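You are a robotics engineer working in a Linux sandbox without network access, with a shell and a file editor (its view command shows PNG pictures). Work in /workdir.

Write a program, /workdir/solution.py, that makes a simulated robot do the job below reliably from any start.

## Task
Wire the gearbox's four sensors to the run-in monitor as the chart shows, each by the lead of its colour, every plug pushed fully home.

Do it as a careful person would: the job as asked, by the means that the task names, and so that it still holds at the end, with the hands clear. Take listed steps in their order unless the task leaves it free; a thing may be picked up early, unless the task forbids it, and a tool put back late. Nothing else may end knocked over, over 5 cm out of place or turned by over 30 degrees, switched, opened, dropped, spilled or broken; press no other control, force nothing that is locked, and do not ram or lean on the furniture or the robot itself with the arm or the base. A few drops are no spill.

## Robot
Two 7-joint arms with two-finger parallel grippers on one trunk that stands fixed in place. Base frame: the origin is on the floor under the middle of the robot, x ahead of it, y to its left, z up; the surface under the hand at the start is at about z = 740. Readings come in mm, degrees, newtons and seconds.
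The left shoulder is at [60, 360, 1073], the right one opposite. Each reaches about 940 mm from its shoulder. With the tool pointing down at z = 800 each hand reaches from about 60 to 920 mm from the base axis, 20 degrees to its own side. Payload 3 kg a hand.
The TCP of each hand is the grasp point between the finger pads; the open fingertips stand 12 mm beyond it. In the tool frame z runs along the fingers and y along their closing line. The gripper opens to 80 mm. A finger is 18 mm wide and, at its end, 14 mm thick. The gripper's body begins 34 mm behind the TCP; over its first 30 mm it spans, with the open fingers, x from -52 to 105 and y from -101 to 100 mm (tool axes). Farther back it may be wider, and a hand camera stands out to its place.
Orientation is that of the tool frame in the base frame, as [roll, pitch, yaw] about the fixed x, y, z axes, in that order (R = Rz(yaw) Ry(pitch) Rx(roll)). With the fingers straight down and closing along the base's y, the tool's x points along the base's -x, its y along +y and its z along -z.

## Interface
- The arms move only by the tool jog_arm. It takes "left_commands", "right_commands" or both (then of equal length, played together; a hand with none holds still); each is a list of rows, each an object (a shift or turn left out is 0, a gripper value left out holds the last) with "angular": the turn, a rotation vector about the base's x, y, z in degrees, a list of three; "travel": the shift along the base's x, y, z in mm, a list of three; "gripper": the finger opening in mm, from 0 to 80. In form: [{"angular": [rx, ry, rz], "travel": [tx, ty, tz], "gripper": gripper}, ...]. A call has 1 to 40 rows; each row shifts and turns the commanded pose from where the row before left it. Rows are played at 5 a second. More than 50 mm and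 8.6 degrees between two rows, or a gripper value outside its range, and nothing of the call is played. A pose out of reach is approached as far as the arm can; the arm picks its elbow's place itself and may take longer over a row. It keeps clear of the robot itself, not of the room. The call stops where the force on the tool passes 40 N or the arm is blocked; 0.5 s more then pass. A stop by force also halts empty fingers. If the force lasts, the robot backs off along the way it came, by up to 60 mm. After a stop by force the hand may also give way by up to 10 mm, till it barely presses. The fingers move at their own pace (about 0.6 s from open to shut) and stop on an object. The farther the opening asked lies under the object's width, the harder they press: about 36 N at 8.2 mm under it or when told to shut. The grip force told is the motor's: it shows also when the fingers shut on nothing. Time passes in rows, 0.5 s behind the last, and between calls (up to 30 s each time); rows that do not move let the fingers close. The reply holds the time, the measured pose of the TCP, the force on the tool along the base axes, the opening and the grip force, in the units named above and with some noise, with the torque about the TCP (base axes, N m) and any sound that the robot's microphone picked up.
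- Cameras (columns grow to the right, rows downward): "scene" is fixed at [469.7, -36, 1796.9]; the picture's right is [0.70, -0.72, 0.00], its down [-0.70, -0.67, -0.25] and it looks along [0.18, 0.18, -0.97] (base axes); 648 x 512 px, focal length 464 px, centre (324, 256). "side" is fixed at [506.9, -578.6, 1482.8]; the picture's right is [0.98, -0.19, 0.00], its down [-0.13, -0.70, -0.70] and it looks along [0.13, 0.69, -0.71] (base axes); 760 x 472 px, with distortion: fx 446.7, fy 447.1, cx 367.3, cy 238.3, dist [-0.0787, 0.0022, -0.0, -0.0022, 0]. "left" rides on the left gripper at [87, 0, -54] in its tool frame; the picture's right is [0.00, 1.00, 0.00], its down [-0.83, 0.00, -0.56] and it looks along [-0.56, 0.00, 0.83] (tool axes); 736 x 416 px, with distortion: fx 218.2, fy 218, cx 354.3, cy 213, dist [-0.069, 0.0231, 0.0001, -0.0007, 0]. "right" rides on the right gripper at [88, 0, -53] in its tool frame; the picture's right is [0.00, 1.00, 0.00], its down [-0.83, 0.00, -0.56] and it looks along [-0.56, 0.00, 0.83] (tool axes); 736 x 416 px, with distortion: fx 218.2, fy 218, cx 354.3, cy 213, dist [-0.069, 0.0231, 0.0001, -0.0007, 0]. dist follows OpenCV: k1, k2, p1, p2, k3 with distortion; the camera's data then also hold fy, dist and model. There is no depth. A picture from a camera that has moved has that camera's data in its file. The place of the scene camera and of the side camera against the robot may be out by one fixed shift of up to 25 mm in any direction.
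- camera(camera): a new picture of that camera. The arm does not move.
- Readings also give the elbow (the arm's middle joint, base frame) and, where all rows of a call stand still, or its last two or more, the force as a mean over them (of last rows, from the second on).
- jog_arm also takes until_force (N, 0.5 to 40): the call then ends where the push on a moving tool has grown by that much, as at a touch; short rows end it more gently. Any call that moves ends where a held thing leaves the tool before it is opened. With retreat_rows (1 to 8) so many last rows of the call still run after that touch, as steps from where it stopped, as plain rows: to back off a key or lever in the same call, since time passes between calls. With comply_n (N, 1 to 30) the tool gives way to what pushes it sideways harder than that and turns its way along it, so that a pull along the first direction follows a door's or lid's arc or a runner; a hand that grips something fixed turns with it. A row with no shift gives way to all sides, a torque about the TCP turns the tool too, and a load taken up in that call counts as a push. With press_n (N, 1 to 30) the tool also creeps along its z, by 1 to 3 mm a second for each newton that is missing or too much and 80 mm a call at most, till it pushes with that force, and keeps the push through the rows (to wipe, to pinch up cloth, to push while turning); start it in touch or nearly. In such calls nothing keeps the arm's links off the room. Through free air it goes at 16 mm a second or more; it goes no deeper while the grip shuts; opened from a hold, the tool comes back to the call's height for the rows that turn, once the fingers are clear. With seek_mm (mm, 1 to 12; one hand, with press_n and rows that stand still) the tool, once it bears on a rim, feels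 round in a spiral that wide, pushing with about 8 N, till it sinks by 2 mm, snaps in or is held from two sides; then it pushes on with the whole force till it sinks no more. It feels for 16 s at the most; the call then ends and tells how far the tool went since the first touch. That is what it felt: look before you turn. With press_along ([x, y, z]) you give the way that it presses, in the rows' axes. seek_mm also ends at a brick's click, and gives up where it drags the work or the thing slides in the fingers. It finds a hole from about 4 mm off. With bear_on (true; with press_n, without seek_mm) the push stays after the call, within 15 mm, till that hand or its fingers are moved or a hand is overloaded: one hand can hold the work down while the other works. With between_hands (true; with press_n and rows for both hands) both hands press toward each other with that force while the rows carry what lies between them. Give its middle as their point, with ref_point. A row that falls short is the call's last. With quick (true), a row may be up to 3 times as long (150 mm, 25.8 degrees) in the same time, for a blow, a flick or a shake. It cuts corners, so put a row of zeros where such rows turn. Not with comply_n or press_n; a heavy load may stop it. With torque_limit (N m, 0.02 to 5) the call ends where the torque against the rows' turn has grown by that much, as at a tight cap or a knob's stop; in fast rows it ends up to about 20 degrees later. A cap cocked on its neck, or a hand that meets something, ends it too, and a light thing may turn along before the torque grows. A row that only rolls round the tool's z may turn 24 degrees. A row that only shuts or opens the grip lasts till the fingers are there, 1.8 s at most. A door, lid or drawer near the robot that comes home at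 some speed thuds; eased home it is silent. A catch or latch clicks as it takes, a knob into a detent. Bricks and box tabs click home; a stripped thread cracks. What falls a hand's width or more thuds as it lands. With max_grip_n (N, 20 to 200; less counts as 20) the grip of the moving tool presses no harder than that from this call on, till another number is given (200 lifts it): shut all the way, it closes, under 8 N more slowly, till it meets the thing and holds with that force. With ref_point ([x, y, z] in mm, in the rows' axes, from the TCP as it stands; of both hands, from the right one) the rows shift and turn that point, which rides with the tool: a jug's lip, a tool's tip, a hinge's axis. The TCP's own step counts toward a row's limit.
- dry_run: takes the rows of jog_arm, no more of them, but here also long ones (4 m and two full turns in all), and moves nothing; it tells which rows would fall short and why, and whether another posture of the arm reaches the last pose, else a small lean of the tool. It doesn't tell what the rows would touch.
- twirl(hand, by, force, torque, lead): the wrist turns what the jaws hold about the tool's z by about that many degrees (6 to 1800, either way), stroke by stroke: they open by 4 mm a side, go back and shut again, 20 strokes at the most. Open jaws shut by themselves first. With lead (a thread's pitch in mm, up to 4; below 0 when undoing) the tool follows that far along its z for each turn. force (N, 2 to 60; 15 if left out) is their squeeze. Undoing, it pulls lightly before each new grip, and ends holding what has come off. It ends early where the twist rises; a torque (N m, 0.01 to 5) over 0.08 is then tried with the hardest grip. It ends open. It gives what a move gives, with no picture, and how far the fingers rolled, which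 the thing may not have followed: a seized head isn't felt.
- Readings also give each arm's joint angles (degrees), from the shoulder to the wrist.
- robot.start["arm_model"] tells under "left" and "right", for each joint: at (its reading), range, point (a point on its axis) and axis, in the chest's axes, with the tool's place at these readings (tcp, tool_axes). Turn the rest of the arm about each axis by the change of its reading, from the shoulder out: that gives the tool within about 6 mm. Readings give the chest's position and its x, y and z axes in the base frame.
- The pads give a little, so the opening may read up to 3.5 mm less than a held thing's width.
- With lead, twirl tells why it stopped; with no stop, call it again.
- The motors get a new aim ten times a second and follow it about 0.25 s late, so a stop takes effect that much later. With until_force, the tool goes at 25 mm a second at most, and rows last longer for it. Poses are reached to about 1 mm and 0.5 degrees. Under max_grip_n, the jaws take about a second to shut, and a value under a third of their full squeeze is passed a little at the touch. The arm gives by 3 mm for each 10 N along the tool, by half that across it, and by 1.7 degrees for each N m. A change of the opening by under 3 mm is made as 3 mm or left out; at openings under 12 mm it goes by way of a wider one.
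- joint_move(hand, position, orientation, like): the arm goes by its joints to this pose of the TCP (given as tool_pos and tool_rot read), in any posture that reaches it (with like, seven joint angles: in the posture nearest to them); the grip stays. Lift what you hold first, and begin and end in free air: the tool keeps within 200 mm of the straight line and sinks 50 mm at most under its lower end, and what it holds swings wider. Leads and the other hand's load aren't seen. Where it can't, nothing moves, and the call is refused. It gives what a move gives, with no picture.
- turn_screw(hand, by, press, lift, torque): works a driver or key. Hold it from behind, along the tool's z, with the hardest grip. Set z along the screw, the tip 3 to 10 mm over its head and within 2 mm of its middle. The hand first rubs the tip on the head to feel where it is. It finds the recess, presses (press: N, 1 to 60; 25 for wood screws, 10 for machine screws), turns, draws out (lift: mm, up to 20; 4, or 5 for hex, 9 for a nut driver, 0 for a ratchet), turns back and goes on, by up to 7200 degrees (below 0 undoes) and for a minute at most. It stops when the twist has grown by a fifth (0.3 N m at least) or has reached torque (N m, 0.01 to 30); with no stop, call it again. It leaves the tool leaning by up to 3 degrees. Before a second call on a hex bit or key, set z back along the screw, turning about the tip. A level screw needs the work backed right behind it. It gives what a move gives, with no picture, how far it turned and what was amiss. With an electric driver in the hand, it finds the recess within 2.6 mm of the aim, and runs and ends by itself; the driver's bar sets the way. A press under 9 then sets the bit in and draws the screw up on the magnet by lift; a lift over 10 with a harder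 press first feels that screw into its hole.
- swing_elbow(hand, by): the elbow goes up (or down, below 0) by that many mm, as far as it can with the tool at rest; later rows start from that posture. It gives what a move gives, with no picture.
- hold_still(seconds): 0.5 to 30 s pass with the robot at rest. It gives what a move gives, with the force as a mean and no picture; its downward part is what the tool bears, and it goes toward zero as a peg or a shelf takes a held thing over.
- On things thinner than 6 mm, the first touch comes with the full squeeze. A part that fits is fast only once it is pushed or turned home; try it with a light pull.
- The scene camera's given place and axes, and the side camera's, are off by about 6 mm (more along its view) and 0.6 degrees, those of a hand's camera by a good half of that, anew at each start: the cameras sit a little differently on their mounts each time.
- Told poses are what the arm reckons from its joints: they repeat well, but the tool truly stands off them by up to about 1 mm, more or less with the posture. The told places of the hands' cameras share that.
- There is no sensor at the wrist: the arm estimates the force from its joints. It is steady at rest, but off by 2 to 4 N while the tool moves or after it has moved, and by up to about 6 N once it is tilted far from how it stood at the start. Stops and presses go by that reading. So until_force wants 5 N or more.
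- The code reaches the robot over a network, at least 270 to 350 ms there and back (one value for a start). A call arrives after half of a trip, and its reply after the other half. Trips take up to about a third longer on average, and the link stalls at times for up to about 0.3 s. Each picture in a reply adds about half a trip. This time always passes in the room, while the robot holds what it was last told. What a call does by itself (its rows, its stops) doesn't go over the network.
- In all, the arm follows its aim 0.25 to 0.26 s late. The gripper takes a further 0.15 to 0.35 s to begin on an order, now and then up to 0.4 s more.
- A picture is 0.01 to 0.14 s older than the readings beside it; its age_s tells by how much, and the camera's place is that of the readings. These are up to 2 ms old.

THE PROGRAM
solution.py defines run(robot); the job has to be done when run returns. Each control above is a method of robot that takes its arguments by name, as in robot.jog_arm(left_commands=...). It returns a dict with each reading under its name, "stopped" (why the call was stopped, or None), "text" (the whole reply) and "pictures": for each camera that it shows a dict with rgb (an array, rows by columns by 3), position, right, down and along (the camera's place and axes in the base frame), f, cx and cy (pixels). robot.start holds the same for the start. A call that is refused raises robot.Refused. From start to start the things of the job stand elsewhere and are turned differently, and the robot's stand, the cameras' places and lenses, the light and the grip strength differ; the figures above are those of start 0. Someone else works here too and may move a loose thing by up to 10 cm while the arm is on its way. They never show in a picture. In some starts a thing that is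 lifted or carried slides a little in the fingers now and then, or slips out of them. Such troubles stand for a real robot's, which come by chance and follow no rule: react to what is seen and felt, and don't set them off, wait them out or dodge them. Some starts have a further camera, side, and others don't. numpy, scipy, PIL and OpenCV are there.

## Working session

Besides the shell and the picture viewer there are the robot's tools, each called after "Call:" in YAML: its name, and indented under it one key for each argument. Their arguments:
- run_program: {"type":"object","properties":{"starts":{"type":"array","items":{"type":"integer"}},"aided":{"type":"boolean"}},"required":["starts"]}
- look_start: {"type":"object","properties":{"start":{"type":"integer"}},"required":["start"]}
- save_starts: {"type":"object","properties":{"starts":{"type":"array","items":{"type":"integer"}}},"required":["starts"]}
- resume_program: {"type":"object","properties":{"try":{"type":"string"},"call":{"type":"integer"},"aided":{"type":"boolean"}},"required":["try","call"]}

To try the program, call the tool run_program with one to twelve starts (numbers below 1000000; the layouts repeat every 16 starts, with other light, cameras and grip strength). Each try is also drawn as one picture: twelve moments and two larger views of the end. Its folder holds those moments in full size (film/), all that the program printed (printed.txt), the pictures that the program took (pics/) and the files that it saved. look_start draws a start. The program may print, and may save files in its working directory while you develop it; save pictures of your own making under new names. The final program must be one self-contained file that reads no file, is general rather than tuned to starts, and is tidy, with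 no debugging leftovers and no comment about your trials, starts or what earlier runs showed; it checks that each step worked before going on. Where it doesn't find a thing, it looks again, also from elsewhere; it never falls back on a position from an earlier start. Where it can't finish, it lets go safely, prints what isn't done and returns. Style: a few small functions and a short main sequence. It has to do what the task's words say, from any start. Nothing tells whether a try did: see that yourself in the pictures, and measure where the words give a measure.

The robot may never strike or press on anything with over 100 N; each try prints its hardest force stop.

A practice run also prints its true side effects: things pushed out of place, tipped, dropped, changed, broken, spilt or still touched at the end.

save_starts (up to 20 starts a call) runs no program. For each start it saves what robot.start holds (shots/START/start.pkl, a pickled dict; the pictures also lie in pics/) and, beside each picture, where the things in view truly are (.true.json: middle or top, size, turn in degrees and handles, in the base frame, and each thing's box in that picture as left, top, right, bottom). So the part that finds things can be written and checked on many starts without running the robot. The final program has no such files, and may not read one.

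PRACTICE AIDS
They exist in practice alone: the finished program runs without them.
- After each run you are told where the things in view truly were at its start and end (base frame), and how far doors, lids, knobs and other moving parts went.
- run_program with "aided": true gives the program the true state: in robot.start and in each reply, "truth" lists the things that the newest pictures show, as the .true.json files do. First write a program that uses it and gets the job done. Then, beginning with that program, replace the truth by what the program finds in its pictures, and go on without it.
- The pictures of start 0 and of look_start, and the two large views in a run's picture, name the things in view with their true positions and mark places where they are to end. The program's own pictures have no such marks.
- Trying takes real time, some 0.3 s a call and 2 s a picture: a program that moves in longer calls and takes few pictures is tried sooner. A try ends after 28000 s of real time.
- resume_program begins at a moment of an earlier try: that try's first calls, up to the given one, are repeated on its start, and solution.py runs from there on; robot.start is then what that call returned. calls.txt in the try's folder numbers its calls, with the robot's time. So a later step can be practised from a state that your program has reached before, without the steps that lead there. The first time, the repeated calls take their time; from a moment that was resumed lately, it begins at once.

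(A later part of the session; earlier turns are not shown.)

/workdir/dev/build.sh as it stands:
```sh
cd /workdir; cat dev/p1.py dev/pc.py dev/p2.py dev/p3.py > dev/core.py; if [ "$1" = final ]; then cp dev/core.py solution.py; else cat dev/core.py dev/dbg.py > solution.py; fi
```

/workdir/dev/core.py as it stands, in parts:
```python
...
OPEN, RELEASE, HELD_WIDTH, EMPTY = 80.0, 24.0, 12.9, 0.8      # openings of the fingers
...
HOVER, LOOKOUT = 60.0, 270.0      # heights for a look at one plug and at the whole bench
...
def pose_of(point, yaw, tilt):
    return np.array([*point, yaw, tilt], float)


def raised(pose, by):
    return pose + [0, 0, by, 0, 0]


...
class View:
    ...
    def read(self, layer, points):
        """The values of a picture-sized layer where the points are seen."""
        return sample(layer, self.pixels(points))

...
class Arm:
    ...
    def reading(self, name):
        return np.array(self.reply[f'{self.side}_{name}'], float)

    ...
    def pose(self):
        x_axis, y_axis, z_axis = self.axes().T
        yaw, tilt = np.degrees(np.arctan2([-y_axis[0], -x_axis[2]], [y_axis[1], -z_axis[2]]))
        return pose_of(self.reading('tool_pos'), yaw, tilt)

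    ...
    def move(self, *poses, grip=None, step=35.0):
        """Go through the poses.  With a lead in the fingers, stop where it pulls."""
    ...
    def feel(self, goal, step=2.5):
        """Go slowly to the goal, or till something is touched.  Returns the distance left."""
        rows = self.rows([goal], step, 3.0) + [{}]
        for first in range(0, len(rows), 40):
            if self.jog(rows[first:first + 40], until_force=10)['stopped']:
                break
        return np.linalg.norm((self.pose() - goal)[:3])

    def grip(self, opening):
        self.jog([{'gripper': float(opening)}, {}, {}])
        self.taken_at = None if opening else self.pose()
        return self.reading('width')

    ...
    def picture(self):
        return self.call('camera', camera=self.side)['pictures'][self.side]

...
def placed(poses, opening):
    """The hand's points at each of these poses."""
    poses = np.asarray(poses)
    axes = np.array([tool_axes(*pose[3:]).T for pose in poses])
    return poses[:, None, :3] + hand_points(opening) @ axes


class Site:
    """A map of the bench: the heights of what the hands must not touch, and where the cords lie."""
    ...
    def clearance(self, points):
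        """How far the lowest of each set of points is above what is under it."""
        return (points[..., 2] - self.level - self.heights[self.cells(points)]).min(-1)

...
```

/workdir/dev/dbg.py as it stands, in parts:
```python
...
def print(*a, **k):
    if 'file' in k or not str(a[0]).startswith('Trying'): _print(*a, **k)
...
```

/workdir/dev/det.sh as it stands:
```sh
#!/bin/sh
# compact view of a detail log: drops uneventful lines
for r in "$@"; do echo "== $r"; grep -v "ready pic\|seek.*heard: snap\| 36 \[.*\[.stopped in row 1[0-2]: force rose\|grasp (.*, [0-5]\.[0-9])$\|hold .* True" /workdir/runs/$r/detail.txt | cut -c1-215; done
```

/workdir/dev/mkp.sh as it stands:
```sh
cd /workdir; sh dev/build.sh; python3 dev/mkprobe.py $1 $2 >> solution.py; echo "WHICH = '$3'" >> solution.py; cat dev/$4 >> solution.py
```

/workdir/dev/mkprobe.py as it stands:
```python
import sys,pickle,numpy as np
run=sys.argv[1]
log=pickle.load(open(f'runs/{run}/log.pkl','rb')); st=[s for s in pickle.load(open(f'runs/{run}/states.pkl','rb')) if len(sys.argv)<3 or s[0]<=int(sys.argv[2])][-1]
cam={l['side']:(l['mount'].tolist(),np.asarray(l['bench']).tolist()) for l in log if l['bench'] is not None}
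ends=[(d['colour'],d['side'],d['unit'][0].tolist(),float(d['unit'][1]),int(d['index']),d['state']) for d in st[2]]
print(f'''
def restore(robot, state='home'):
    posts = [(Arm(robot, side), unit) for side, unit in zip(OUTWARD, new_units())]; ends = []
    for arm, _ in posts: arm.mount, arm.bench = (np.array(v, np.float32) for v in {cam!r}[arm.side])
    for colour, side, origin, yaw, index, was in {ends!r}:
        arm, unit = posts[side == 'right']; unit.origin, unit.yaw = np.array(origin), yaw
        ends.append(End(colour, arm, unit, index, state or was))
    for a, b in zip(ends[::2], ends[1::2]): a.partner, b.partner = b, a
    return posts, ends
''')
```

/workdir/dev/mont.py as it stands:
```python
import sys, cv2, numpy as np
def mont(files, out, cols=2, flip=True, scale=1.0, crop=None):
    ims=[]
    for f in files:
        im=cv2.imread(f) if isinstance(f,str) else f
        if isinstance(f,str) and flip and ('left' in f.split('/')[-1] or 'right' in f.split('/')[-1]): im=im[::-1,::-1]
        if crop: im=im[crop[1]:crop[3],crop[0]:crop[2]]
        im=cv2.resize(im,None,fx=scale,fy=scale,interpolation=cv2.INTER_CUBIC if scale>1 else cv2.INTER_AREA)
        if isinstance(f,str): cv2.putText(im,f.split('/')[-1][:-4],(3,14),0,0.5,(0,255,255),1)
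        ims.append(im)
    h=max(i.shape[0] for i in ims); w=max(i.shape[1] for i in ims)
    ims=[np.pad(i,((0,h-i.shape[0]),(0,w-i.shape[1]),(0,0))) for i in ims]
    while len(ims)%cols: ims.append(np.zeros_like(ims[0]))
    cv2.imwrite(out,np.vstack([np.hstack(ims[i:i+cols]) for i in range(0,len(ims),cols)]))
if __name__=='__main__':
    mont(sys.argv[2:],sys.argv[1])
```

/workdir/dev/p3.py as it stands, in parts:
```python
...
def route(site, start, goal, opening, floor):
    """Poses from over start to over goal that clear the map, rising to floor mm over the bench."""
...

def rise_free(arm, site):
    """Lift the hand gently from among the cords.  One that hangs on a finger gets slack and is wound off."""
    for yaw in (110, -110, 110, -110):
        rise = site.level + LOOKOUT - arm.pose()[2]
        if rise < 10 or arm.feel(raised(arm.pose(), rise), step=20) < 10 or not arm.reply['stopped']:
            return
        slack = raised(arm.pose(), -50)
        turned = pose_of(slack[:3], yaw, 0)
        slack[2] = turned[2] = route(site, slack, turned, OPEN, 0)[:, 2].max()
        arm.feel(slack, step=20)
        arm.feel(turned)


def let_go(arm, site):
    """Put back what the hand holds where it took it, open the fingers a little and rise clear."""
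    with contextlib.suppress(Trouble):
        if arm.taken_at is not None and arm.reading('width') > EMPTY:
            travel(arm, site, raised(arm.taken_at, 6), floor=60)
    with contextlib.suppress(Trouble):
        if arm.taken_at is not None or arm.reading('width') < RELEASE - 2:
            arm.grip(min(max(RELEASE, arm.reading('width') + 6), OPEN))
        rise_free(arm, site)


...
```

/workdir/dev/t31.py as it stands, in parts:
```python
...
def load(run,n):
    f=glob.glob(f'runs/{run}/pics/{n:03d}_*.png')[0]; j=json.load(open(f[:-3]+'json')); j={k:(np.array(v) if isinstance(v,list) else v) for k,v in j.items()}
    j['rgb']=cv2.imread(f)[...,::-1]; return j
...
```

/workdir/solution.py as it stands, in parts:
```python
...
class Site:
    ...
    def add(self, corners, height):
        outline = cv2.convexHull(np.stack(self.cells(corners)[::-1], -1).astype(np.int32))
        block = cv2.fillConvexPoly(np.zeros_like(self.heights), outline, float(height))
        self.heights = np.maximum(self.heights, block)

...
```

```bash
cd /workdir; sh dev/det.sh 064_start173 | awk '/-> plug gm/{f=1} f' | cut -c1-200 | head -90
```

```text
  -> plug gm
   grasp ([-3.0, 0.0, 9.3, 40.0, 0.0], 25.4)
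   hold [ 3.   0.  -9.7] False 12.6
     jog r 852.0 12 [ 565.  -185.2  800.3  -53.8    0.2] [ 0.  -0.4 -1.9] 12.6 ['stopped in row 6: force rose']
   TROUBLE the right arm stopped in row 6 (right hand): the force on the tool changed by as much as was asked; the comman
     jog r 863.9 10 [ 592.6 -188.5  836.   -26.3   -0.4] [-0.8 -0.7 -3.8] 23.8 ['stopped in row 5: force rose']
     jog r 869.1 10 [ 595.  -190.9  834.5   14.9   -0.7] [ 3.5 -0.4 -7.5] 23.5 ['stopped in row 16: force rose']
     jog r 870.6 10 [ 594.9 -191.6  836.9   14.6   -0.9] [ 4.9  0.  -8.9] 23.5 ['stopped in row 1: force rose']
     jog r 880.8 10 [ 594.1 -185.8  839.   -99.6   -0.1] [-0.9  2.8 -5.5] 23.8 ['stopped in row 40: force rose']
     jog r 882.3 10 [ 594.1 -184.1  841.8  -99.6   -0.3] [ 1.9  3.1 -8.9] 24.1 ['stopped in row 1: force rose']
     jog r 891.5 10 [ 595.5 -187.8  838.6    1.     0.1] [ 1.6 -0.9 -6.1] 23.8 ['stopped in row 36: force rose']
     jog r 893.0 10 [ 596.8 -188.8  841.3    0.5   -0.3] [ 3.   0.2 -9.1] 23.8 ['stopped in row 1: force rose']
     jog r 902.9 10 [ 595.6 -184.7  838.  -109.2   -0.3] [ 0.4  2.9 -5.2] 23.8 ['stopped in row 38: force rose']
   UNHOOKED [ 595.6 -184.7  838.  -109.2   -0.3]
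     jog r 910.2 None [ 590.3 -188.6  846.4 -100.1   -2. ] [  7.9   7.1 -16.9] 32.0 ['stopped in row 3: force passed its limit at 43 N (the readings are from after the stop)']
   TROUBLE the right arm stopped in row 3 (right hand): the force on the tool passed its limit at 43 N (the readings are 
     jog r 911.6 10 [ 588.6 -189.3  844.3  -97.    -2.8] [  4.4   5.2 -12.5] 31.6 ['stopped in row 2: force rose']
     jog r 913.1 10 [ 588.6 -187.9  844.4  -97.    -2.9] [  5.7   4.  -11.5] 31.3 ['stopped in row 1: force rose']
     jog r 921.2 10 [ 589.7 -192.6  840.3  -13.4   -1.7] [ 1.   0.2 -7.2] 30.9 ['stopped in row 30: force rose']
     jog r 922.7 10 [ 590.  -194.4  842.5  -13.7   -1.9] [ 3.4 -0.7 -8.3] 30.9 ['stopped in row 1: force rose']
     jog r 930.9 10 [ 589.  -190.1  839.7  -97.3   -0.7] [ 1.3  2.8 -5.1] 30.9 ['stopped in row 31: force rose']
     jog r 932.6 10 [ 589.7 -188.4  842.6  -97.    -0.9] [ 2.3  3.7 -6.7] 30.9 ['stopped in row 1: force rose']
     jog r 941.1 10 [ 590.5 -190.9  839.    -7.8   -0.5] [ 2.  -0.6 -6.1] 30.6 ['stopped in row 32: force rose']
     jog r 942.6 10 [ 591.3 -192.6  842.    -8.    -0.6] [ 3.2 -1.7 -9.2] 30.6 ['stopped in row 1: force rose']
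     jog r 951.6 10 [ 590.4 -187.   839.2 -103.4   -0. ] [ 0.6  2.6 -4.8] 30.9 ['stopped in row 35: force rose']
   UNHOOKED [ 590.4 -187.   839.2 -103.4   -0. ]
     jog r 961.6 None [ 582.1 -188.6  861.6  -85.5   -2.9] [  0.8   1.9 -15.3] 79.9 ['stopped in row 4: force passed its limit at 48 N (the readings are from after the stop)']
   TROUBLE the right arm stopped in row 4 (right hand): the force on the tool passed its limit at 48 N (the readings are 
     jog r 963.1 10 [ 580.5 -188.4  861.3  -81.7   -3.9] [ -0.2   1.6 -13.4] 79.9 ['stopped in row 3: force rose']
     jog r 964.6 10 [ 580.1 -187.7  862.2  -81.6   -4.1] [  0.8   1.5 -14.1] 79.9 ['stopped in row 1: force rose']
     jog r 972.3 10 [ 582.4 -191.   838.9  -13.6   -2.4] [ 0.1 -1.7 -4.4] 79.9 ['stopped in row 25: force rose']
     jog r 973.8 10 [ 583.4 -194.8  844.5  -14.1   -2.6] [ 1.4 -1.6 -5.9] 79.9 ['stopped in row 1: force rose']
     jog r 982.8 10 [ 582.5 -189.3  839.4 -107.8   -0.3] [-1.2  0.7 -1.7] 79.9 ['stopped in row 34: force rose']
     jog r 984.6 10 [ 581.6 -188.4  850.  -107.7   -0.6] [ 0.4  3.9 -5.1] 79.9 ['stopped in row 2: force rose']
   UNHOOKED [ 581.5 -190.5 1010.5  110.2   -0. ]
   inspect pic48 rg:-1.1 rm:1.1 yg:-0.7 ym:-0.3 gg:-0.8 bg:-0.8 bm:-1.1
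t=1045.8 pic50 gm[-39,-19]-13
  -> plug gm
   grasp ([-11.0, 0.0, 8.192304845413265, 10.0, 30.0], 32.6)
   TROUBLE the green plug for socket 2 of the monitor is not lying as it was seen
   inspect pic53 rg:-1.2 rm:1.0 yg:-0.8 ym:-0.7 gg:-0.8 bg:-1.0 bm:-1.2
t=1099.5 pic55 gm[-39,-19]-25
  -> plug gm
   grasp ([-22.0, 0.0, 8.192304845413265, 30.0, 30.0], 55.0)
   TROUBLE the green plug for socket 2 of the monitor is not lying as it was seen
   inspect pic58 rg:-0.8 rm:1.2 yg:-0.6 ym:-0.5 gg:-0.6 bg:-0.7 bm:-1.0
t=1157.0 pic60 gm[-39,-18]-10
  -> plug gm
   grasp ([-22.0, 0.0, 8.192304845413265, 0.0, 30.0], 49.7)
   TROUBLE the green plug for socket 2 of the monitor is not lying as it was seen
   inspect pic63 rg:-1.0 rm:1.0 yg:-0.8 ym:-0.9 gg:-0.8 bg:-0.9 bm:-1.1
t=1212.7 pic65 gm[-39,-19]-13
  -> drag gm
   grasp ([-40.0, 0.0, 7.65449273936192, 0.0, 20.0], 22.0)
   cord right [ 559.4 -113.3  755.   -15.9   20. ] 91 33
   offset pic67 [-2.7 -9.6 -0. ]
   TROUBLE the right fingers have no proper hold
   inspect pic68 rg:-1.1 rm:0.9 yg:-0.7 ym:-0.7 gg:-0.8 bg:-0.9 bm:-1.0
t=1281.8 pic70 gm[-40,-20]-22
  -> plug gm
   grasp ([-22.0, 0.0, 8.192304845413265, 20.0, 30.0], 36.7)
   TROUBLE the green plug for socket 2 of the monitor is not lying as it was seen
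   inspect pic73 rg:-0.7 rm:1.1 yg:-0.5 ym:-0.6 gg:-0.4 bg:-0.6 bm:-1.1
t=1337.9 pic75 gm[-39,-18]-9
  -> plug gm
   grasp ([-22.0, 0.0, 8.192304845413265, 0.0, 30.0], 32.4)
   hold [22.   0.  -7.8] False 12.9
     jog r 1367.9 12 [ 564.5 -153.   800.8  -57.4   29.5] [ 4.2 -0.6 -2.5] 12.9 ['stopped in row 10: force rose']
   TROUBLE the right arm stopped in row 10 (right hand): the force on the tool changed by as much as was asked; the comma
   inspect pic78 rg:-0.8 rm:2.2 yg:-0.7 ym:-1.1 gg:-0.5 bg:-0.9 bm:-1.0
t=1423.4 pic80 gm[-43,-18]4
  -> plug gm
   grasp ([-11.0, 0.0, 8.192304845413265, 0.0, 30.0], 32.7)
t=1486.8 pic83 
     jog l 1528.0 36 [659.2 179.7 793.9   0.2  29.4] [-5.1 -3.9  3.5] 12.9 ['stopped in row 9: force rose']
     jog l 1568.3 36 [659.2  59.7 794.4   0.3  29.2] [-4.7 -3.   2. ] 12.9 ['stopped in row 9: force rose']
   inspect pic85 rg:-1.6 rm:-0.0 yg:-1.0 ym:-1.1 gg:-0.7 gm:-0.6 bg:-1.2 bm:-1.2
```

```bash
cd /workdir; grep -H "TROUBLE\|NOT IN" runs/064_*/detail.txt | grep -v start173 | cut -c6-170; grep -H "inspect" runs/064_*/detail.txt | grep -v start173| cut -c6-170
```

```text
064_start144/detail.txt:   TROUBLE the left fingers have no proper hold
064_start150/detail.txt:   NOT IN
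064_start150/detail.txt:   TROUBLE the left arm stopped in row 2 (left hand): the force on the tool changed by as much as was asked; the commande
064_start151/detail.txt:   TROUBLE the left fingers have no proper hold
064_start152/detail.txt:   TROUBLE the red plug for socket 3 of the monitor is not lying as it was seen
064_start157/detail.txt:   TROUBLE the right fingers do not get down to their grasp
064_start169/detail.txt:   TROUBLE the left arm cannot reach its goal
064_start172/detail.txt:   TROUBLE the left fingers have no proper hold
064_start144/detail.txt:   inspect pic33 ym:-1.8 gg:0.1 gm:-1.1 bm:-1.5
064_start144/detail.txt:   inspect pic52 rg:-1.4 rm:-0.9 yg:-1.0 ym:-1.1 gg:-0.4 gm:-0.4 bg:-1.0 bm:-1.0
064_start150/detail.txt:   inspect pic51 rg:-1.3 rm:-0.9 yg:-0.8 ym:-1.7 gg:-1.1 gm:-1.0 bm:-1.5
064_start150/detail.txt:   inspect pic61 rg:-0.6 rm:-1.1 yg:-0.8 ym:-1.6 gg:-0.6 gm:-0.9 bg:-1.1 bm:-1.3
064_start151/detail.txt:   inspect pic18 
064_start151/detail.txt:   inspect pic64 rg:-1.4 rm:-1.3 yg:-1.2 ym:-1.7 gg:-0.3 gm:-0.7 bg:-1.3 bm:-0.8
064_start152/detail.txt:   inspect pic27 bm:-0.8
064_start152/detail.txt:   inspect pic58 rg:-1.2 rm:-0.6 yg:-0.6 ym:-0.9 gg:0.3 gm:0.3 bg:0.1 bm:-0.4
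064_start152/detail.txt:   inspect pic62 rg:-1.0 rm:-1.0 yg:-0.6 ym:-1.3 gg:-0.3 gm:-0.1 bg:0.3 bm:-0.9
064_start153/detail.txt:   inspect pic50 rg:-0.9 rm:-0.9 yg:-1.0 ym:-0.6 gg:-0.8 gm:-0.7 bg:-1.2 bm:-1.0
064_start156/detail.txt:   inspect pic44 rg:-1.1 rm:-0.5 yg:-1.4 ym:-0.4 gg:-1.4 gm:-0.3 bg:-1.2 bm:-1.5
064_start157/detail.txt:   inspect pic30 ym:-0.7
064_start157/detail.txt:   inspect pic61 rg:-1.9 rm:0.0 yg:-1.5 ym:-0.4 gg:-1.3 gm:0.2 bg:-1.2 bm:-0.4
064_start166/detail.txt:   inspect pic53 rg:-0.9 rm:-1.5 yg:-1.1 ym:-0.8 gg:-0.8 gm:-1.3 bg:-1.0 bm:-1.8
064_start167/detail.txt:   inspect pic53 rg:-1.5 rm:-1.1 yg:-1.0 ym:-0.9 gg:-0.6 gm:-0.8 bg:-0.9 bm:-1.0
064_start169/detail.txt:   inspect pic50 rg:-1.9 rm:-1.2 yg:-1.3 ym:-1.6 gg:-1.7 gm:-0.6 bg:-1.7 bm:-0.7
064_start172/detail.txt:   inspect pic18 
064_start172/detail.txt:   inspect pic52 rg:-1.9 rm:-0.7 yg:-2.0 ym:-1.1 gg:-1.6 gm:-0.5 bg:-2.0 bm:-1.0
```

```bash
cd /workdir; ls runs/064_start173/film; grep -n " 8[2-7][0-9]\.[0-9] s" runs/064_start173/calls.txt | head -30 | tr '\n' ';'; grep -n "^t=8\|^t=7" runs/064_start173/detail.txt; cat dev/t24.py
```

```text
00_0s.png
01_48s.png
02_91s.png
03_174s.png
04_255s.png
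05_401s.png
06_557s.png
07_817s.png
08_959s.png
09_1185s.png
10_1388s.png
11_1702s.png
316:316 821.1 s jog_arm;317:317 822.2 s joint_move;318:318 824.4 s jog_arm;319:319 826.0 s jog_arm;320:320 827.1 s joint_move;321:321 827.4 s camera;322:322 827.9 s camera;323:323 832.3 s jog_arm;324:324 832.6 s dry_run;325:325 835.3 s jog_arm;326:326 837.2 s jog_arm;327:327 837.4 s camera;328:328 839.2 s jog_arm;329:329 842.0 s jog_arm;330:330 844.5 s jog_arm;331:331 846.3 s jog_arm;332:332 847.0 s dry_run;333:333 849.4 s jog_arm;334:334 852.0 s jog_arm;335:335 855.3 s jog_arm;336:336 858.0 s jog_arm;337:337 859.6 s jog_arm;338:338 863.9 s jog_arm;339:339 865.1 s jog_arm;340:340 869.1 s jog_arm;341:341 870.6 s jog_arm;342:342 871.8 s jog_arm;2:t=76.9 pic15 rg[-136,15]96 rm[-83,243]-86 yg[-29,12]74 ym[-37,235]-87 gg[-81,105]81 gm[-71,150]-89 bg[6,235]83 bm[-22,24]-91
63:t=761.7 pic42 rg[-202,9]101 gm[-99,130]-56
68:t=827.1 pic45 gm[-94,29]-65
import pickle,sys,cv2,numpy as np
sys.path.insert(0,'dev')
from mont import mont
ims=[]
for a in sys.argv[1:]:
    run,*ns=a.split(':'); log=pickle.load(open(f'runs/{run}/log.pkl','rb'))
    for n in ns:
        im=np.ascontiguousarray(np.asarray(log[int(n)]['pic']['rgb'])[:,100:620]); cv2.putText(im,f"{run[-7:]}:{n} {log[int(n)]['tag']}",(5,20),0,.6,(255,255,0),1); ims.append(im)
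ims+=[ims[0]*0]*(-len(ims)%3)
cv2.imwrite('v/a.png',np.vstack([np.hstack(ims[i:i+3]) for i in range(0,len(ims),3)])[...,::-1])
```

```bash
cd /workdir; python3 - <<'E'
import cv2,pickle,numpy as np
a=cv2.imread('runs/064_start173/film/08_959s.png'); print(a.shape)
log=pickle.load(open('runs/064_start173/log.pkl','rb'))
b=np.ascontiguousarray(np.asarray(log[47]['pic']['rgb'])[:,:,::-1]); print(log[47]['tag'])
a=cv2.resize(a,(b.shape[1],int(a.shape[0]*b.shape[1]/a.shape[1])))
cv2.imwrite('v/a.png',np.vstack([a,b]))
E
```

```text
(400, 640, 3)
pick
```

View /workdir/v/a.png

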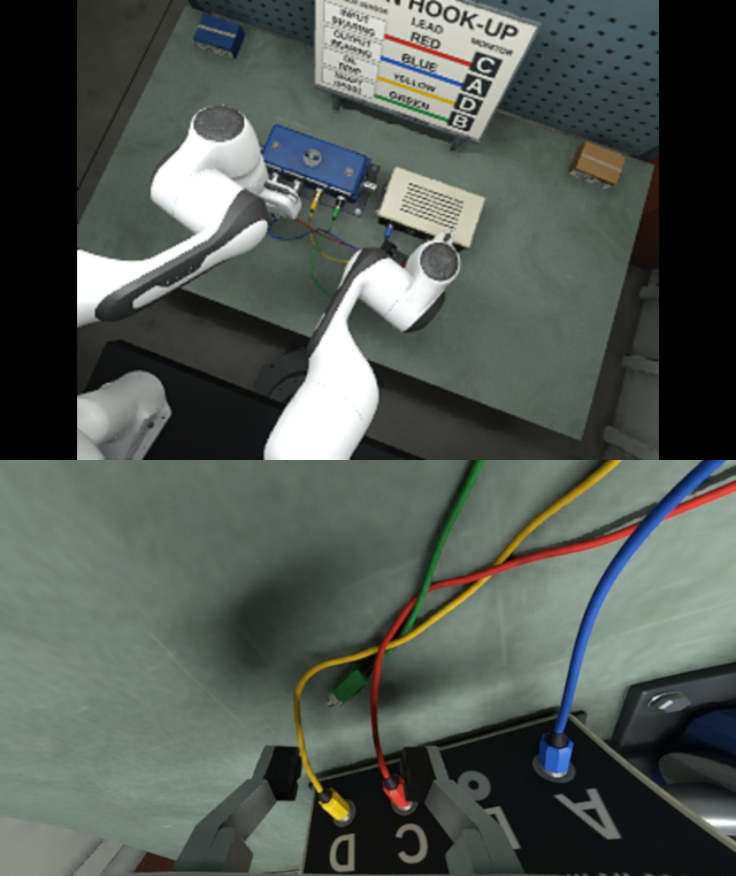

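```bash
cd /workdir; python3 - <<'E'
s=open('dev/p3.py').read()
old=s[s.index("def rise_free("):s.index("def let_go(")]
new='''def rise_free(arm, site):
    """Lift the hand gently from among the cords.  One that hangs on a finger gets slack and is wound off."""
    for yaw, opening in ((110, RELEASE), (-110, RELEASE), (110, OPEN), (-110, OPEN), (110, OPEN), (-110, 4)):
        rise = site.level + LOOKOUT - arm.pose()[2]
        if rise < 10 or arm.feel(raised(arm.pose(), rise), step=20) < 10 or not arm.reply['stopped']:
            return
        slack = raised(arm.pose(), -50)
        turned = pose_of(slack[:3], yaw, 0)
        slack[2] = turned[2] = route(site, slack, turned, OPEN, 0)[:, 2].max()
        arm.feel(slack, step=20)
        arm.grip(opening)
        arm.feel(turned)


'''
open('dev/p3.py','w').write(s.replace(old,new))
E
cat > dev/probe_hook.py <<'E'
def _run(robot):
    posts, ends = restore(robot, None)
    arm = posts[1][0]
    rise_free(arm, Site(ends)); print(arm.pose())
E
sh dev/mkp.sh 064_start173 45 gm probe_hook.py
```

```text
(no output)
```

Call:
resume_program:
  try: "064_start173"
  call: 337

```text
start 173: the program ran to its end; ended at 930 s after 24 calls; force stops 4, the hardest at 48 N; side effects: mw red lead is still touched; picture: runs/065_start173/film.png
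truly, at the start (base frame, mm): red lead middle [576.0, -119.0, 743.0]; red plug middle [550.0, 164.0, 747.0], turned 6.0 degrees; red plug middle [602.0, -403.0, 747.0], turned 6.0 degrees; blue lead middle [677.0, 98.0, 743.0]; blue plug middle [693.0, 383.0, 747.0], turned -6.0 degrees; blue plug middle [664.0, -186.0, 747.0], turned -2.0 degrees; yellow lead middle [634.0, -113.0, 743.0]; yellow plug middle [658.0, 161.0, 747.0], turned -21.0 degrees; yellow plug middle [649.0, -394.0, 747.0], turned 3.0 degrees; green lead middle [605.0, -28.0, 743.0]; green plug middle [605.0, 253.0, 747.0], turned -8.0 degrees; green plug middle [615.0, -311.0, 747.0], turned 1.0 degrees
truly, at the end (base frame, mm): red lead middle [607.0, -6.0, 801.0]; red plug middle [669.0, 239.0, 786.0], turned -87.0 degrees; red plug middle [669.0, -186.0, 788.0], turned 76.0 degrees; blue lead middle [593.0, 73.0, 800.0]; blue plug middle [670.0, 180.0, 786.0], turned -89.0 degrees; blue plug middle [670.0, -82.0, 786.0], turned -89.0 degrees; yellow lead middle [586.0, -56.0, 780.0]; yellow plug middle [670.0, 120.0, 786.0], turned -90.0 degrees; yellow plug middle [669.0, -238.0, 786.0], turned 89.0 degrees; green lead middle [531.0, -21.0, 783.0]; green plug middle [670.0, 60.0, 786.0], turned -90.0 degrees; green plug middle [619.0, -145.0, 764.0], turned 89.0 degrees
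[ 595.3 -185.   836.  -104.7   -0.6]
hook
```

```bash
cd /workdir; cut -c1-200 runs/065_start173/detail.txt; grep -l UNHOOKED runs/*/detail.txt
```

```text
     jog r 863.9 10 [ 592.4 -188.4  835.   -26.3   -0.4] [ 0.2 -0.9 -5.1] 23.8 ['stopped in row 5: force rose']
     jog r 870.4 10 [ 593.8 -190.8  834.4   13.5   -0.6] [ 2.7 -1.7 -7.5] 23.5 ['stopped in row 15: force rose']
     jog r 871.9 10 [ 594.7 -191.6  836.9   13.1   -0.8] [ 3.7 -1.2 -9.1] 23.5 ['stopped in row 1: force rose']
     jog r 883.4 10 [ 592.7 -185.9  838.8  -98.6   -0.4] [ 0.7  3.2 -5.6] 23.8 ['stopped in row 40: force rose']
     jog r 885.0 10 [ 593.6 -184.4  842.3  -98.7   -0.7] [ 2.3  2.6 -7.9] 24.1 ['stopped in row 1: force rose']
     jog r 895.6 10 [ 593.2 -190.1  839.   -26.    -0.2] [-1.  -2.9 -5. ] 79.6 ['stopped in row 27: force rose']
     jog r 897.1 10 [ 593.4 -191.5  843.1  -26.2   -0.6] [ 0.4 -4.1 -8.1] 79.2 ['stopped in row 1: force rose']
     jog r 908.2 10 [ 592.3 -182.6  846.  -108.6   -0.7] [ 0.4  4.2 -5.4] 79.6 ['stopped in row 1: force rose']
     jog r 918.0 10 [ 593.3 -187.9  837.7  -21.8   -0.5] [-0.8 -3.5 -4.3] 79.6 ['stopped in row 31: force rose']
     jog r 919.6 10 [ 593.1 -189.5  841.1  -21.7   -0.5] [ 0.5 -3.2 -5.8] 79.2 ['stopped in row 1: force rose']
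     jog r 929.8 10 [ 595.3 -185.   836.  -104.7   -0.6] [ 3.7  2.3 -0.2] 4.4 ['stopped in row 30: force rose']
   UNHOOKED [ 595.3 -185.   836.  -104.7   -0.6]
runs/035_start85/detail.txt
runs/043_start108/detail.txt
runs/046_start133/detail.txt
runs/046_start135/detail.txt
runs/064_start173/detail.txt
runs/065_start173/detail.txt
```

```bash
cd /workdir; cat > dev/probe_hook.py <<'E'
def _run(robot):
    posts, ends = restore(robot, None)
    arm, other = posts[1][0], posts[0][0]
    arm.picture()
    arm.feel(raised(arm.pose(), 200), step=20); arm.picture()
    arm.grip(80); arm.picture()
    other.move(pose_of([540, 130, 960], -90, 45)); other.picture()
E
sh dev/mkp.sh 064_start173 45 gm probe_hook.py
```

```text
(no output)
```

Call:
resume_program:
  try: "064_start173"
  call: 337

```text
start 173: the program ran to its end; ended at 872 s after 7 calls; force stops 0; side effects: mw red lead is still touched; picture: runs/066_start173/film.png
truly, at the start (base frame, mm): red lead middle [576.0, -119.0, 743.0]; red plug middle [550.0, 164.0, 747.0], turned 6.0 degrees; red plug middle [602.0, -403.0, 747.0], turned 6.0 degrees; blue lead middle [677.0, 98.0, 743.0]; blue plug middle [693.0, 383.0, 747.0], turned -6.0 degrees; blue plug middle [664.0, -186.0, 747.0], turned -2.0 degrees; yellow lead middle [634.0, -113.0, 743.0]; yellow plug middle [658.0, 161.0, 747.0], turned -21.0 degrees; yellow plug middle [649.0, -394.0, 747.0], turned 3.0 degrees; green lead middle [605.0, -28.0, 743.0]; green plug middle [605.0, 253.0, 747.0], turned -8.0 degrees; green plug middle [615.0, -311.0, 747.0], turned 1.0 degrees
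truly, at the end (base frame, mm): red lead middle [598.0, 10.0, 793.0]; red plug middle [670.0, 240.0, 786.0], turned -89.0 degrees; red plug middle [669.0, -186.0, 788.0], turned 78.0 degrees; blue lead middle [574.0, 66.0, 783.0]; blue plug middle [670.0, 180.0, 786.0], turned -89.0 degrees; blue plug middle [670.0, -82.0, 786.0], turned -90.0 degrees; yellow lead middle [581.0, -55.0, 777.0]; yellow plug middle [670.0, 120.0, 786.0], turned -90.0 degrees; yellow plug middle [669.0, -237.0, 786.0], turned 86.0 degrees; green lead middle [530.0, -8.0, 781.0]; green plug middle [670.0, 60.0, 786.0], turned -89.0 degrees; green plug middle [616.0, -167.0, 761.0], turned 51.0 degrees
```

```bash
cd /workdir; python3 - <<'E'
import cv2,pickle,numpy as np
log=pickle.load(open('runs/066_start173/log.pkl','rb'))
ims=[np.ascontiguousarray(np.asarray(l['pic']['rgb'])[:,:,::-1]) for l in log]
c=[cv2.resize(i[150:416,170:540],None,fx=2,fy=2,interpolation=cv2.INTER_CUBIC) for i in ims[:3]]+[cv2.resize(ims[3][50:316,170:540],None,fx=2,fy=2,interpolation=cv2.INTER_CUBIC)]
cv2.imwrite('v/a.png',np.vstack([np.hstack(c[:2]),np.hstack(c[2:])]))
E
```

```text
(no output)
```

View /workdir/v/a.png

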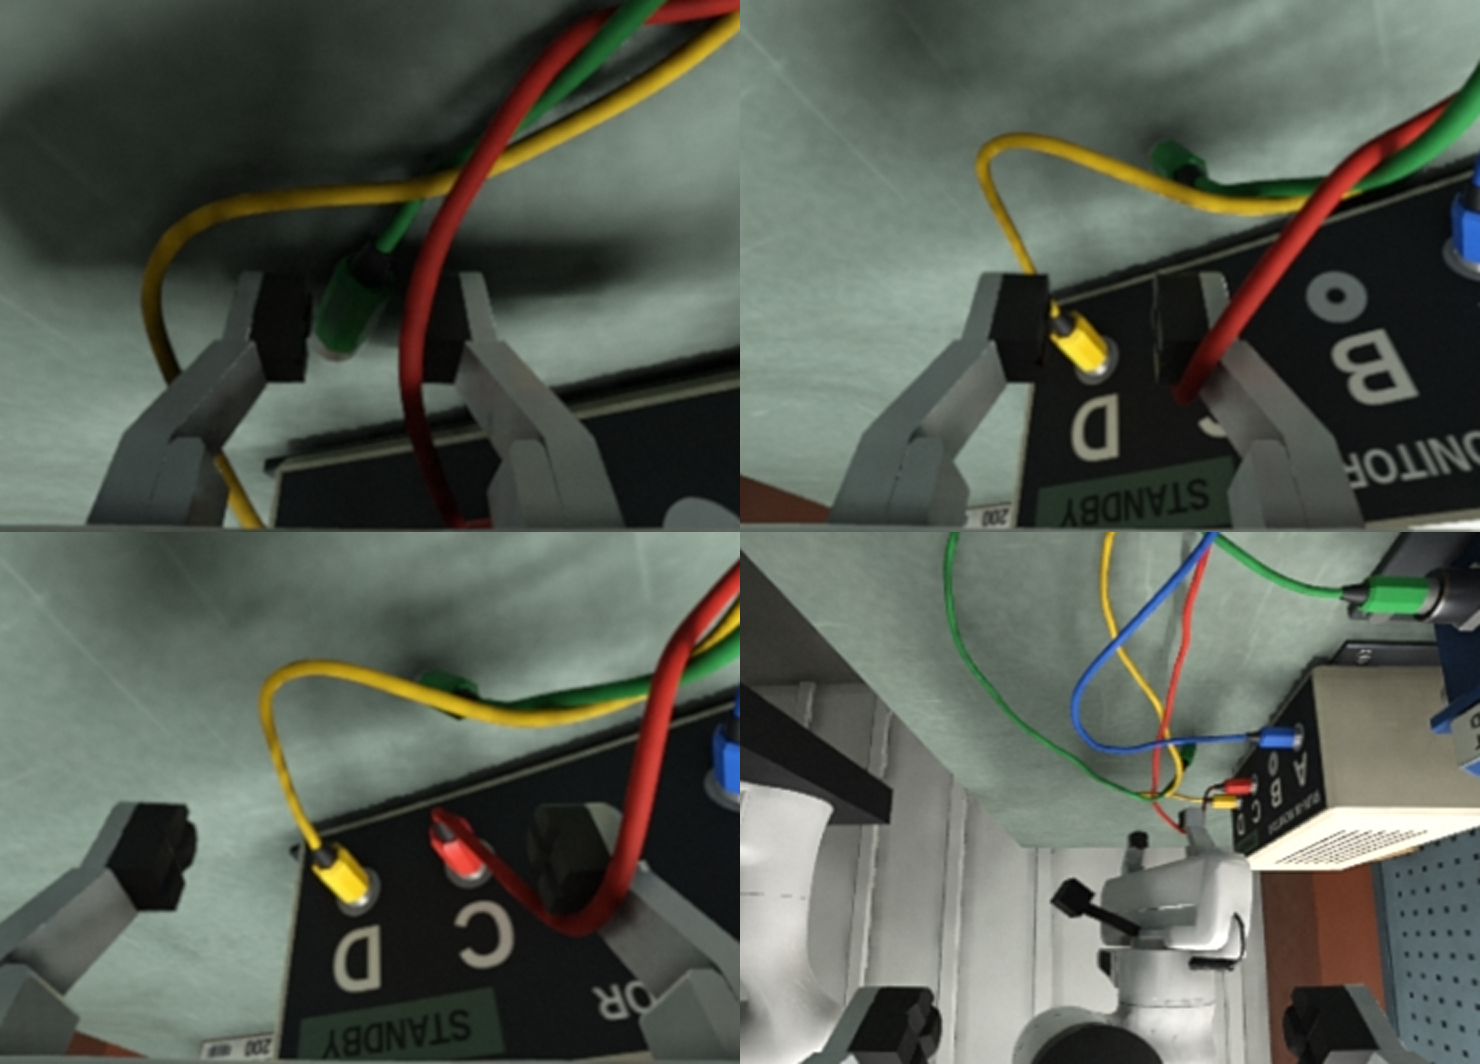

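```bash
cd /workdir; python3 - <<'E'
s=open('dev/p3.py').read()
old=s[s.index("def rise_free("):s.index("def let_go(")]
new='''def rise_free(arm, site):
    """Lift the hand gently from among the cords.  If one hangs on a finger, go back and open wider, or wind it off."""
    start = arm.pose()
    for yaw in (None, 110, -110, 110, -110):
        rise = site.level + LOOKOUT - arm.pose()[2]
        if rise < 10 or arm.feel(raised(arm.pose(), rise), step=20) < 10 or not arm.reply['stopped']:
            return
        if yaw is None:
            arm.feel(raised(start, 3), step=10)
            roomy = [opening for opening in (40, 60, OPEN) if site.clearance(placed([arm.pose()], opening))[0] >= 0]
            arm.grip(max([RELEASE, *roomy]))
        else:
            slack = raised(arm.pose(), -50)
            turned = pose_of(slack[:3], yaw, 0)
            slack[2] = turned[2] = route(site, slack, turned, OPEN, 0)[:, 2].max()
            arm.feel(slack, step=20)
            arm.feel(turned)


'''
open('dev/p3.py','w').write(s.replace(old,new))
E
cat > dev/probe_hook.py <<'E'
def _run(robot):
    posts, ends = restore(robot, None)
    arm = posts[1][0]
    rise_free(arm, Site(ends)); print(arm.pose(), arm.reading('width'))
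E
sh dev/mkp.sh 064_start173 45 gm probe_hook.py; for r in 035_start85 043_start108 046_start133 046_start135; do echo == $r; grep -B7 UNHOOKED runs/$r/detail.txt | cut -c1-170 | head -12; done
```

```text
== 035_start85
t=661.3 pic42 bg[-119,31]99
  -> plug bg
   grasp ([-11.0, 0.0, 7.65449273936192, -10.0, 20.0], 14.7)
   hold [11.   0.  -7.8] True 13.0
     jog l 699.1 seek [709.3 280.3 794.3  -0.3  18.3] [ 1.3  4.  -0.7] 12.8 ['went [8.2, -0.1, 0.8]', 'heard: snap', 'stopped in row 5: sank']
     jog l 705.2 10 [699.8 281.9 850.5  -0.   18.1] [ 0.6  7.9 -3.7] 24.1 ['stopped in row 3: force rose']
     jog l 706.7 10 [700.5 282.2 852.5  -0.   17.7] [ 1.   7.3 -5.6] 23.9 ['stopped in row 2: force rose']
   UNHOOKED [ 701.5  280.8 1009.7  109.5    0.5]
== 043_start108
   grasp ([-40.0, 0.0, 8.192304845413265, -50.0, 30.0], 55.0)
   cord left [558.8 196.7 756.  -15.3  30. ] 169 31
   offset pic57 [-0.3 -1.  -0. ]
     jog l 1590.0 12 [370.3 100.4 784.2  -8.6  30.2] [ 5.2  4.  -0.4] 2.7 ['stopped in row 10: force rose']
   TROUBLE the left arm stopped in row 10 (left hand): the force on the tool changed by as much as was asked; the command
     jog l 1596.0 10 [374.7 104.1 838.6  -7.9  30.3] [ 6.2  3.  -0.9] 23.1 ['stopped in row 4: force rose']
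     jog l 1611.7 10 [371.5 102.9 833.5 110.   -0.4] [ 0.2  1.5 -0.6] 23.8 ['left hand out of reach, approached as far as the arm can: row 3 (row 3: joint 5, 6 at its end
   UNHOOKED [371.5 102.9 833.5 110.   -0.4]
== 046_start133
t=696.6 pic42 bg[-117,38]94
  -> plug bg
   grasp ([-11.0, 0.0, 7.65449273936192, 0.0, 20.0], 14.6)
   hold [11.   0.  -7.4] True 12.9
     jog l 736.2 seek [709.1 279.5 793.1  -0.2  18.6] [-2.2 -0.4  1.1] 12.9 ['went [7.9, -0.2, 1.0]', 'heard: snap', 'stopped in row 5: sank']
     jog l 742.7 10 [700.1 281.4 842.3   0.1  18.1] [-1.9  1.4 -6.3] 24.1 ['stopped in row 2: force rose']
     jog l 744.4 10 [699.1 283.5 845.4   0.4  17.4] [-0.9  1.7 -7.1] 24.1 ['stopped in row 2: force rose']
   UNHOOKED [ 699.   279.1 1010.1  109.6    0.3]
== 046_start135
   inspect pic119 yg:-0.6 ym:-1.5 gg:-0.7 gm:-0.2 bg:-0.7 bm:-1.0
t=1637.3 pic121 rg:loose rm[-139,-33]-1
  -> plug rm
   grasp ([-9.0, 0.0, 8.192304845413265, 20.0, 30.0], 13.2)
   hold [  9.    0.  -10.9] False 13.2
   laid [-201,12] [760.2 -90.1  29.9]
     jog r 1678.9 10 [585.1  28.5 919.  -89.7  29.7] [ 2.7 -0.6 -3.5] 24.4 ['heard: thud, thud', 'stopped in row 9: force rose']
   UNHOOKED [ 583.8   27.9 1011.   109.8    0.4]
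```

Call:
resume_program:
  try: "064_start173"
  call: 337

```text
start 173: the program ran to its end; ended at 881 s after 4 calls; force stops 0; side effects: none; picture: runs/067_start173/film.png
truly, at the start (base frame, mm): red lead middle [576.0, -119.0, 743.0]; red plug middle [550.0, 164.0, 747.0], turned 6.0 degrees; red plug middle [602.0, -403.0, 747.0], turned 6.0 degrees; blue lead middle [677.0, 98.0, 743.0]; blue plug middle [693.0, 383.0, 747.0], turned -6.0 degrees; blue plug middle [664.0, -186.0, 747.0], turned -2.0 degrees; yellow lead middle [634.0, -113.0, 743.0]; yellow plug middle [658.0, 161.0, 747.0], turned -21.0 degrees; yellow plug middle [649.0, -394.0, 747.0], turned 3.0 degrees; green lead middle [605.0, -28.0, 743.0]; green plug middle [605.0, 253.0, 747.0], turned -8.0 degrees; green plug middle [615.0, -311.0, 747.0], turned 1.0 degrees
truly, at the end (base frame, mm): red lead middle [585.0, 10.0, 768.0]; red plug middle [670.0, 240.0, 786.0], turned -89.0 degrees; red plug middle [669.0, -186.0, 787.0], turned 82.0 degrees; blue lead middle [569.0, 62.0, 769.0]; blue plug middle [670.0, 180.0, 786.0], turned -89.0 degrees; blue plug middle [670.0, -82.0, 786.0], turned -90.0 degrees; yellow lead middle [574.0, -73.0, 758.0]; yellow plug middle [670.0, 120.0, 786.0], turned -90.0 degrees; yellow plug middle [669.0, -238.0, 786.0], turned 92.0 degrees; green lead middle [523.0, 0.0, 752.0]; green plug middle [670.0, 60.0, 786.0], turned -89.0 degrees; green plug middle [623.0, -184.0, 747.0], turned 57.0 degrees
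[ 591.4 -188.3 1010.5  -25.7    0.1] 79.6
```

```bash
cd /workdir; cut -c1-200 runs/067_start173/detail.txt
```

```text
     jog r 863.9 10 [ 592.1 -188.1  835.2  -26.3   -0.4] [ 0.3 -1.1 -5.6] 23.8 ['stopped in row 5: force rose']
```

```bash
cd /workdir; python3 - <<'E'
s=open('dev/p3.py').read()
s=s.replace("""            arm.feel(slack, step=20)
            arm.feel(turned)
""","""            arm.feel(slack, step=20)
            arm.grip(RELEASE)
            arm.feel(turned)
""")
open('dev/p3.py','w').write(s)
E
grep -E " 7(3[6-9]|4[0-5])\.[0-9] s" runs/046_start133/calls.txt; cat > dev/probe_hook.py <<'E'
def _run(robot):
    posts, ends = restore(robot, 'in')
    arm = posts[WHICH == 'right'][0]
    rise_free(arm, Site(ends)); print(arm.pose(), arm.reading('width'))
E
sh dev/mkp.sh 046_start133 42 left probe_hook.py
```

```text
292 736.2 s jog_arm
293 738.1 s jog_arm
294 740.3 s jog_arm
295 742.7 s jog_arm
296 744.4 s jog_arm
```

Call:
resume_program:
  try: "046_start133"
  call: 294

```text
start 133: the program ran to its end; ended at 768 s after 8 calls; force stops 0; side effects: none; picture: runs/068_start133/film.png
truly, at the start (base frame, mm): red lead middle [680.0, 25.0, 743.0]; red plug middle [664.0, 309.0, 747.0], turned 3.0 degrees; red plug middle [694.0, -259.0, 747.0], turned 3.0 degrees; blue lead middle [633.0, 37.0, 743.0]; blue plug middle [629.0, 319.0, 747.0], turned -1.0 degrees; blue plug middle [632.0, -246.0, 747.0], turned 0.0 degrees; yellow lead middle [584.0, 35.0, 743.0]; yellow plug middle [577.0, 320.0, 747.0], turned 2.0 degrees; yellow plug middle [591.0, -250.0, 747.0], turned 2.0 degrees; green lead middle [647.0, 182.0, 744.0]; green plug middle [680.0, 460.0, 747.0], turned -9.0 degrees; green plug middle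 [602.0, -95.0, 747.0], turned -7.0 degrees
truly, at the end (base frame, mm): red lead middle [682.0, 140.0, 779.0]; red plug middle [719.0, 340.0, 787.0], turned -92.0 degrees; red plug middle [719.0, -85.0, 786.0], turned 89.0 degrees; blue lead middle [597.0, 110.0, 758.0]; blue plug middle [720.0, 280.0, 786.0], turned -89.0 degrees; blue plug middle [719.0, 17.0, 785.0], turned 95.0 degrees; yellow lead middle [602.0, 50.0, 759.0]; yellow plug middle [720.0, 220.0, 786.0], turned -89.0 degrees; yellow plug middle [720.0, -138.0, 786.0], turned 89.0 degrees; green lead middle [596.0, 107.0, 762.0]; green plug middle [720.0, 160.0, 786.0], turned -93.0 degrees; green plug middle [720.0, -34.0, 786.0], turned -90.0 degrees
[ 702.1  278.4 1009.9  109.9   -0.1] 23.8
hook
```

```bash
cd /workdir; cut -c1-200 runs/068_start133/detail.txt
```

```text
     jog l 742.7 10 [698.8 282.9 843.1   0.3  17.9] [-1.2  2.4 -6.4] 24.1 ['stopped in row 2: force rose']
     jog l 749.4 10 [701.4 279.  860.2   0.2  18.7] [-0.5 -1.1 -5.7] 79.8 ['stopped in row 3: force rose']
     jog l 751.3 10 [701.1 278.8 868.3   0.2  18.1] [-1.4 -2.5 -8.4] 79.8 ['stopped in row 2: force rose']
   UNHOOKED [ 702.1  278.4 1009.9  109.9   -0.1]
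```

```bash
cd /workdir; sh dev/build.sh final; cp solution.py dev/final_v4.py; wc -l solution.py; awk 'length>120{print FILENAME": "FNR": "length}' solution.py; python3 -m pyflakes solution.py 2>&1 | head; python3 - <<'E'
import ast,re,collections
src=open('/workdir/solution.py').read(); t=ast.parse(src)
words=collections.Counter(re.findall(r'[A-Za-z_]\w*',src))
names=set()
for n in ast.walk(t):
    if isinstance(n,(ast.FunctionDef,ast.ClassDef)): names.add(n.name)
    if isinstance(n,ast.Name) and isinstance(n.ctx,ast.Store): names.add(n.id)
    if isinstance(n,ast.Attribute) and isinstance(n.ctx,ast.Store): names.add(n.attr)
    if isinstance(n,ast.alias): names.add(n.asname or n.name)
print('used once:',[n for n in names if words[n]<2])
for f in ast.walk(t):
    if isinstance(f,ast.FunctionDef):
        used={n.id for n in ast.walk(f) if isinstance(n,ast.Name) and isinstance(n.ctx,ast.Load)}
        st={n.id for n in ast.walk(f) if isinstance(n,ast.Name) and isinstance(n.ctx,ast.Store)}|{a.arg for a in f.args.args}
        u=st-used-{'_','self'}
        if u: print(f.name,u)
print(sorted(((f.end_lineno-f.lineno+1,f.name) for f in ast.walk(t) if isinstance(f,ast.FunctionDef)),reverse=True)[:8])
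E
grep -n -i -E "open\(|pickle|truth|debug|trial|\bstart [0-9]|sleep" solution.py; grep -n "print(" solution.py
```

```text
1314 solution.py
python3.13: No module named pyflakes
used once: ['__str__']
[(29, 'pick'), (28, 'free_places'), (27, 'grasp_kinds'), (26, 'fit_mount'), (23, 'find_housing'), (22, 'wire'), (21, 'drag_out'), (19, 'plug_match')]
54:            print(f'Trying again: {trouble}')
1295:            print(f'Trying again: {trouble}')
1308:        print(f'Not done: no lead is plugged in, because {trouble}.')
1311:        print('All eight plugs are home.')
1314:        print(f"Not done, as these are not surely home: {unsure or 'all plugs, since the last look failed'}.")
```

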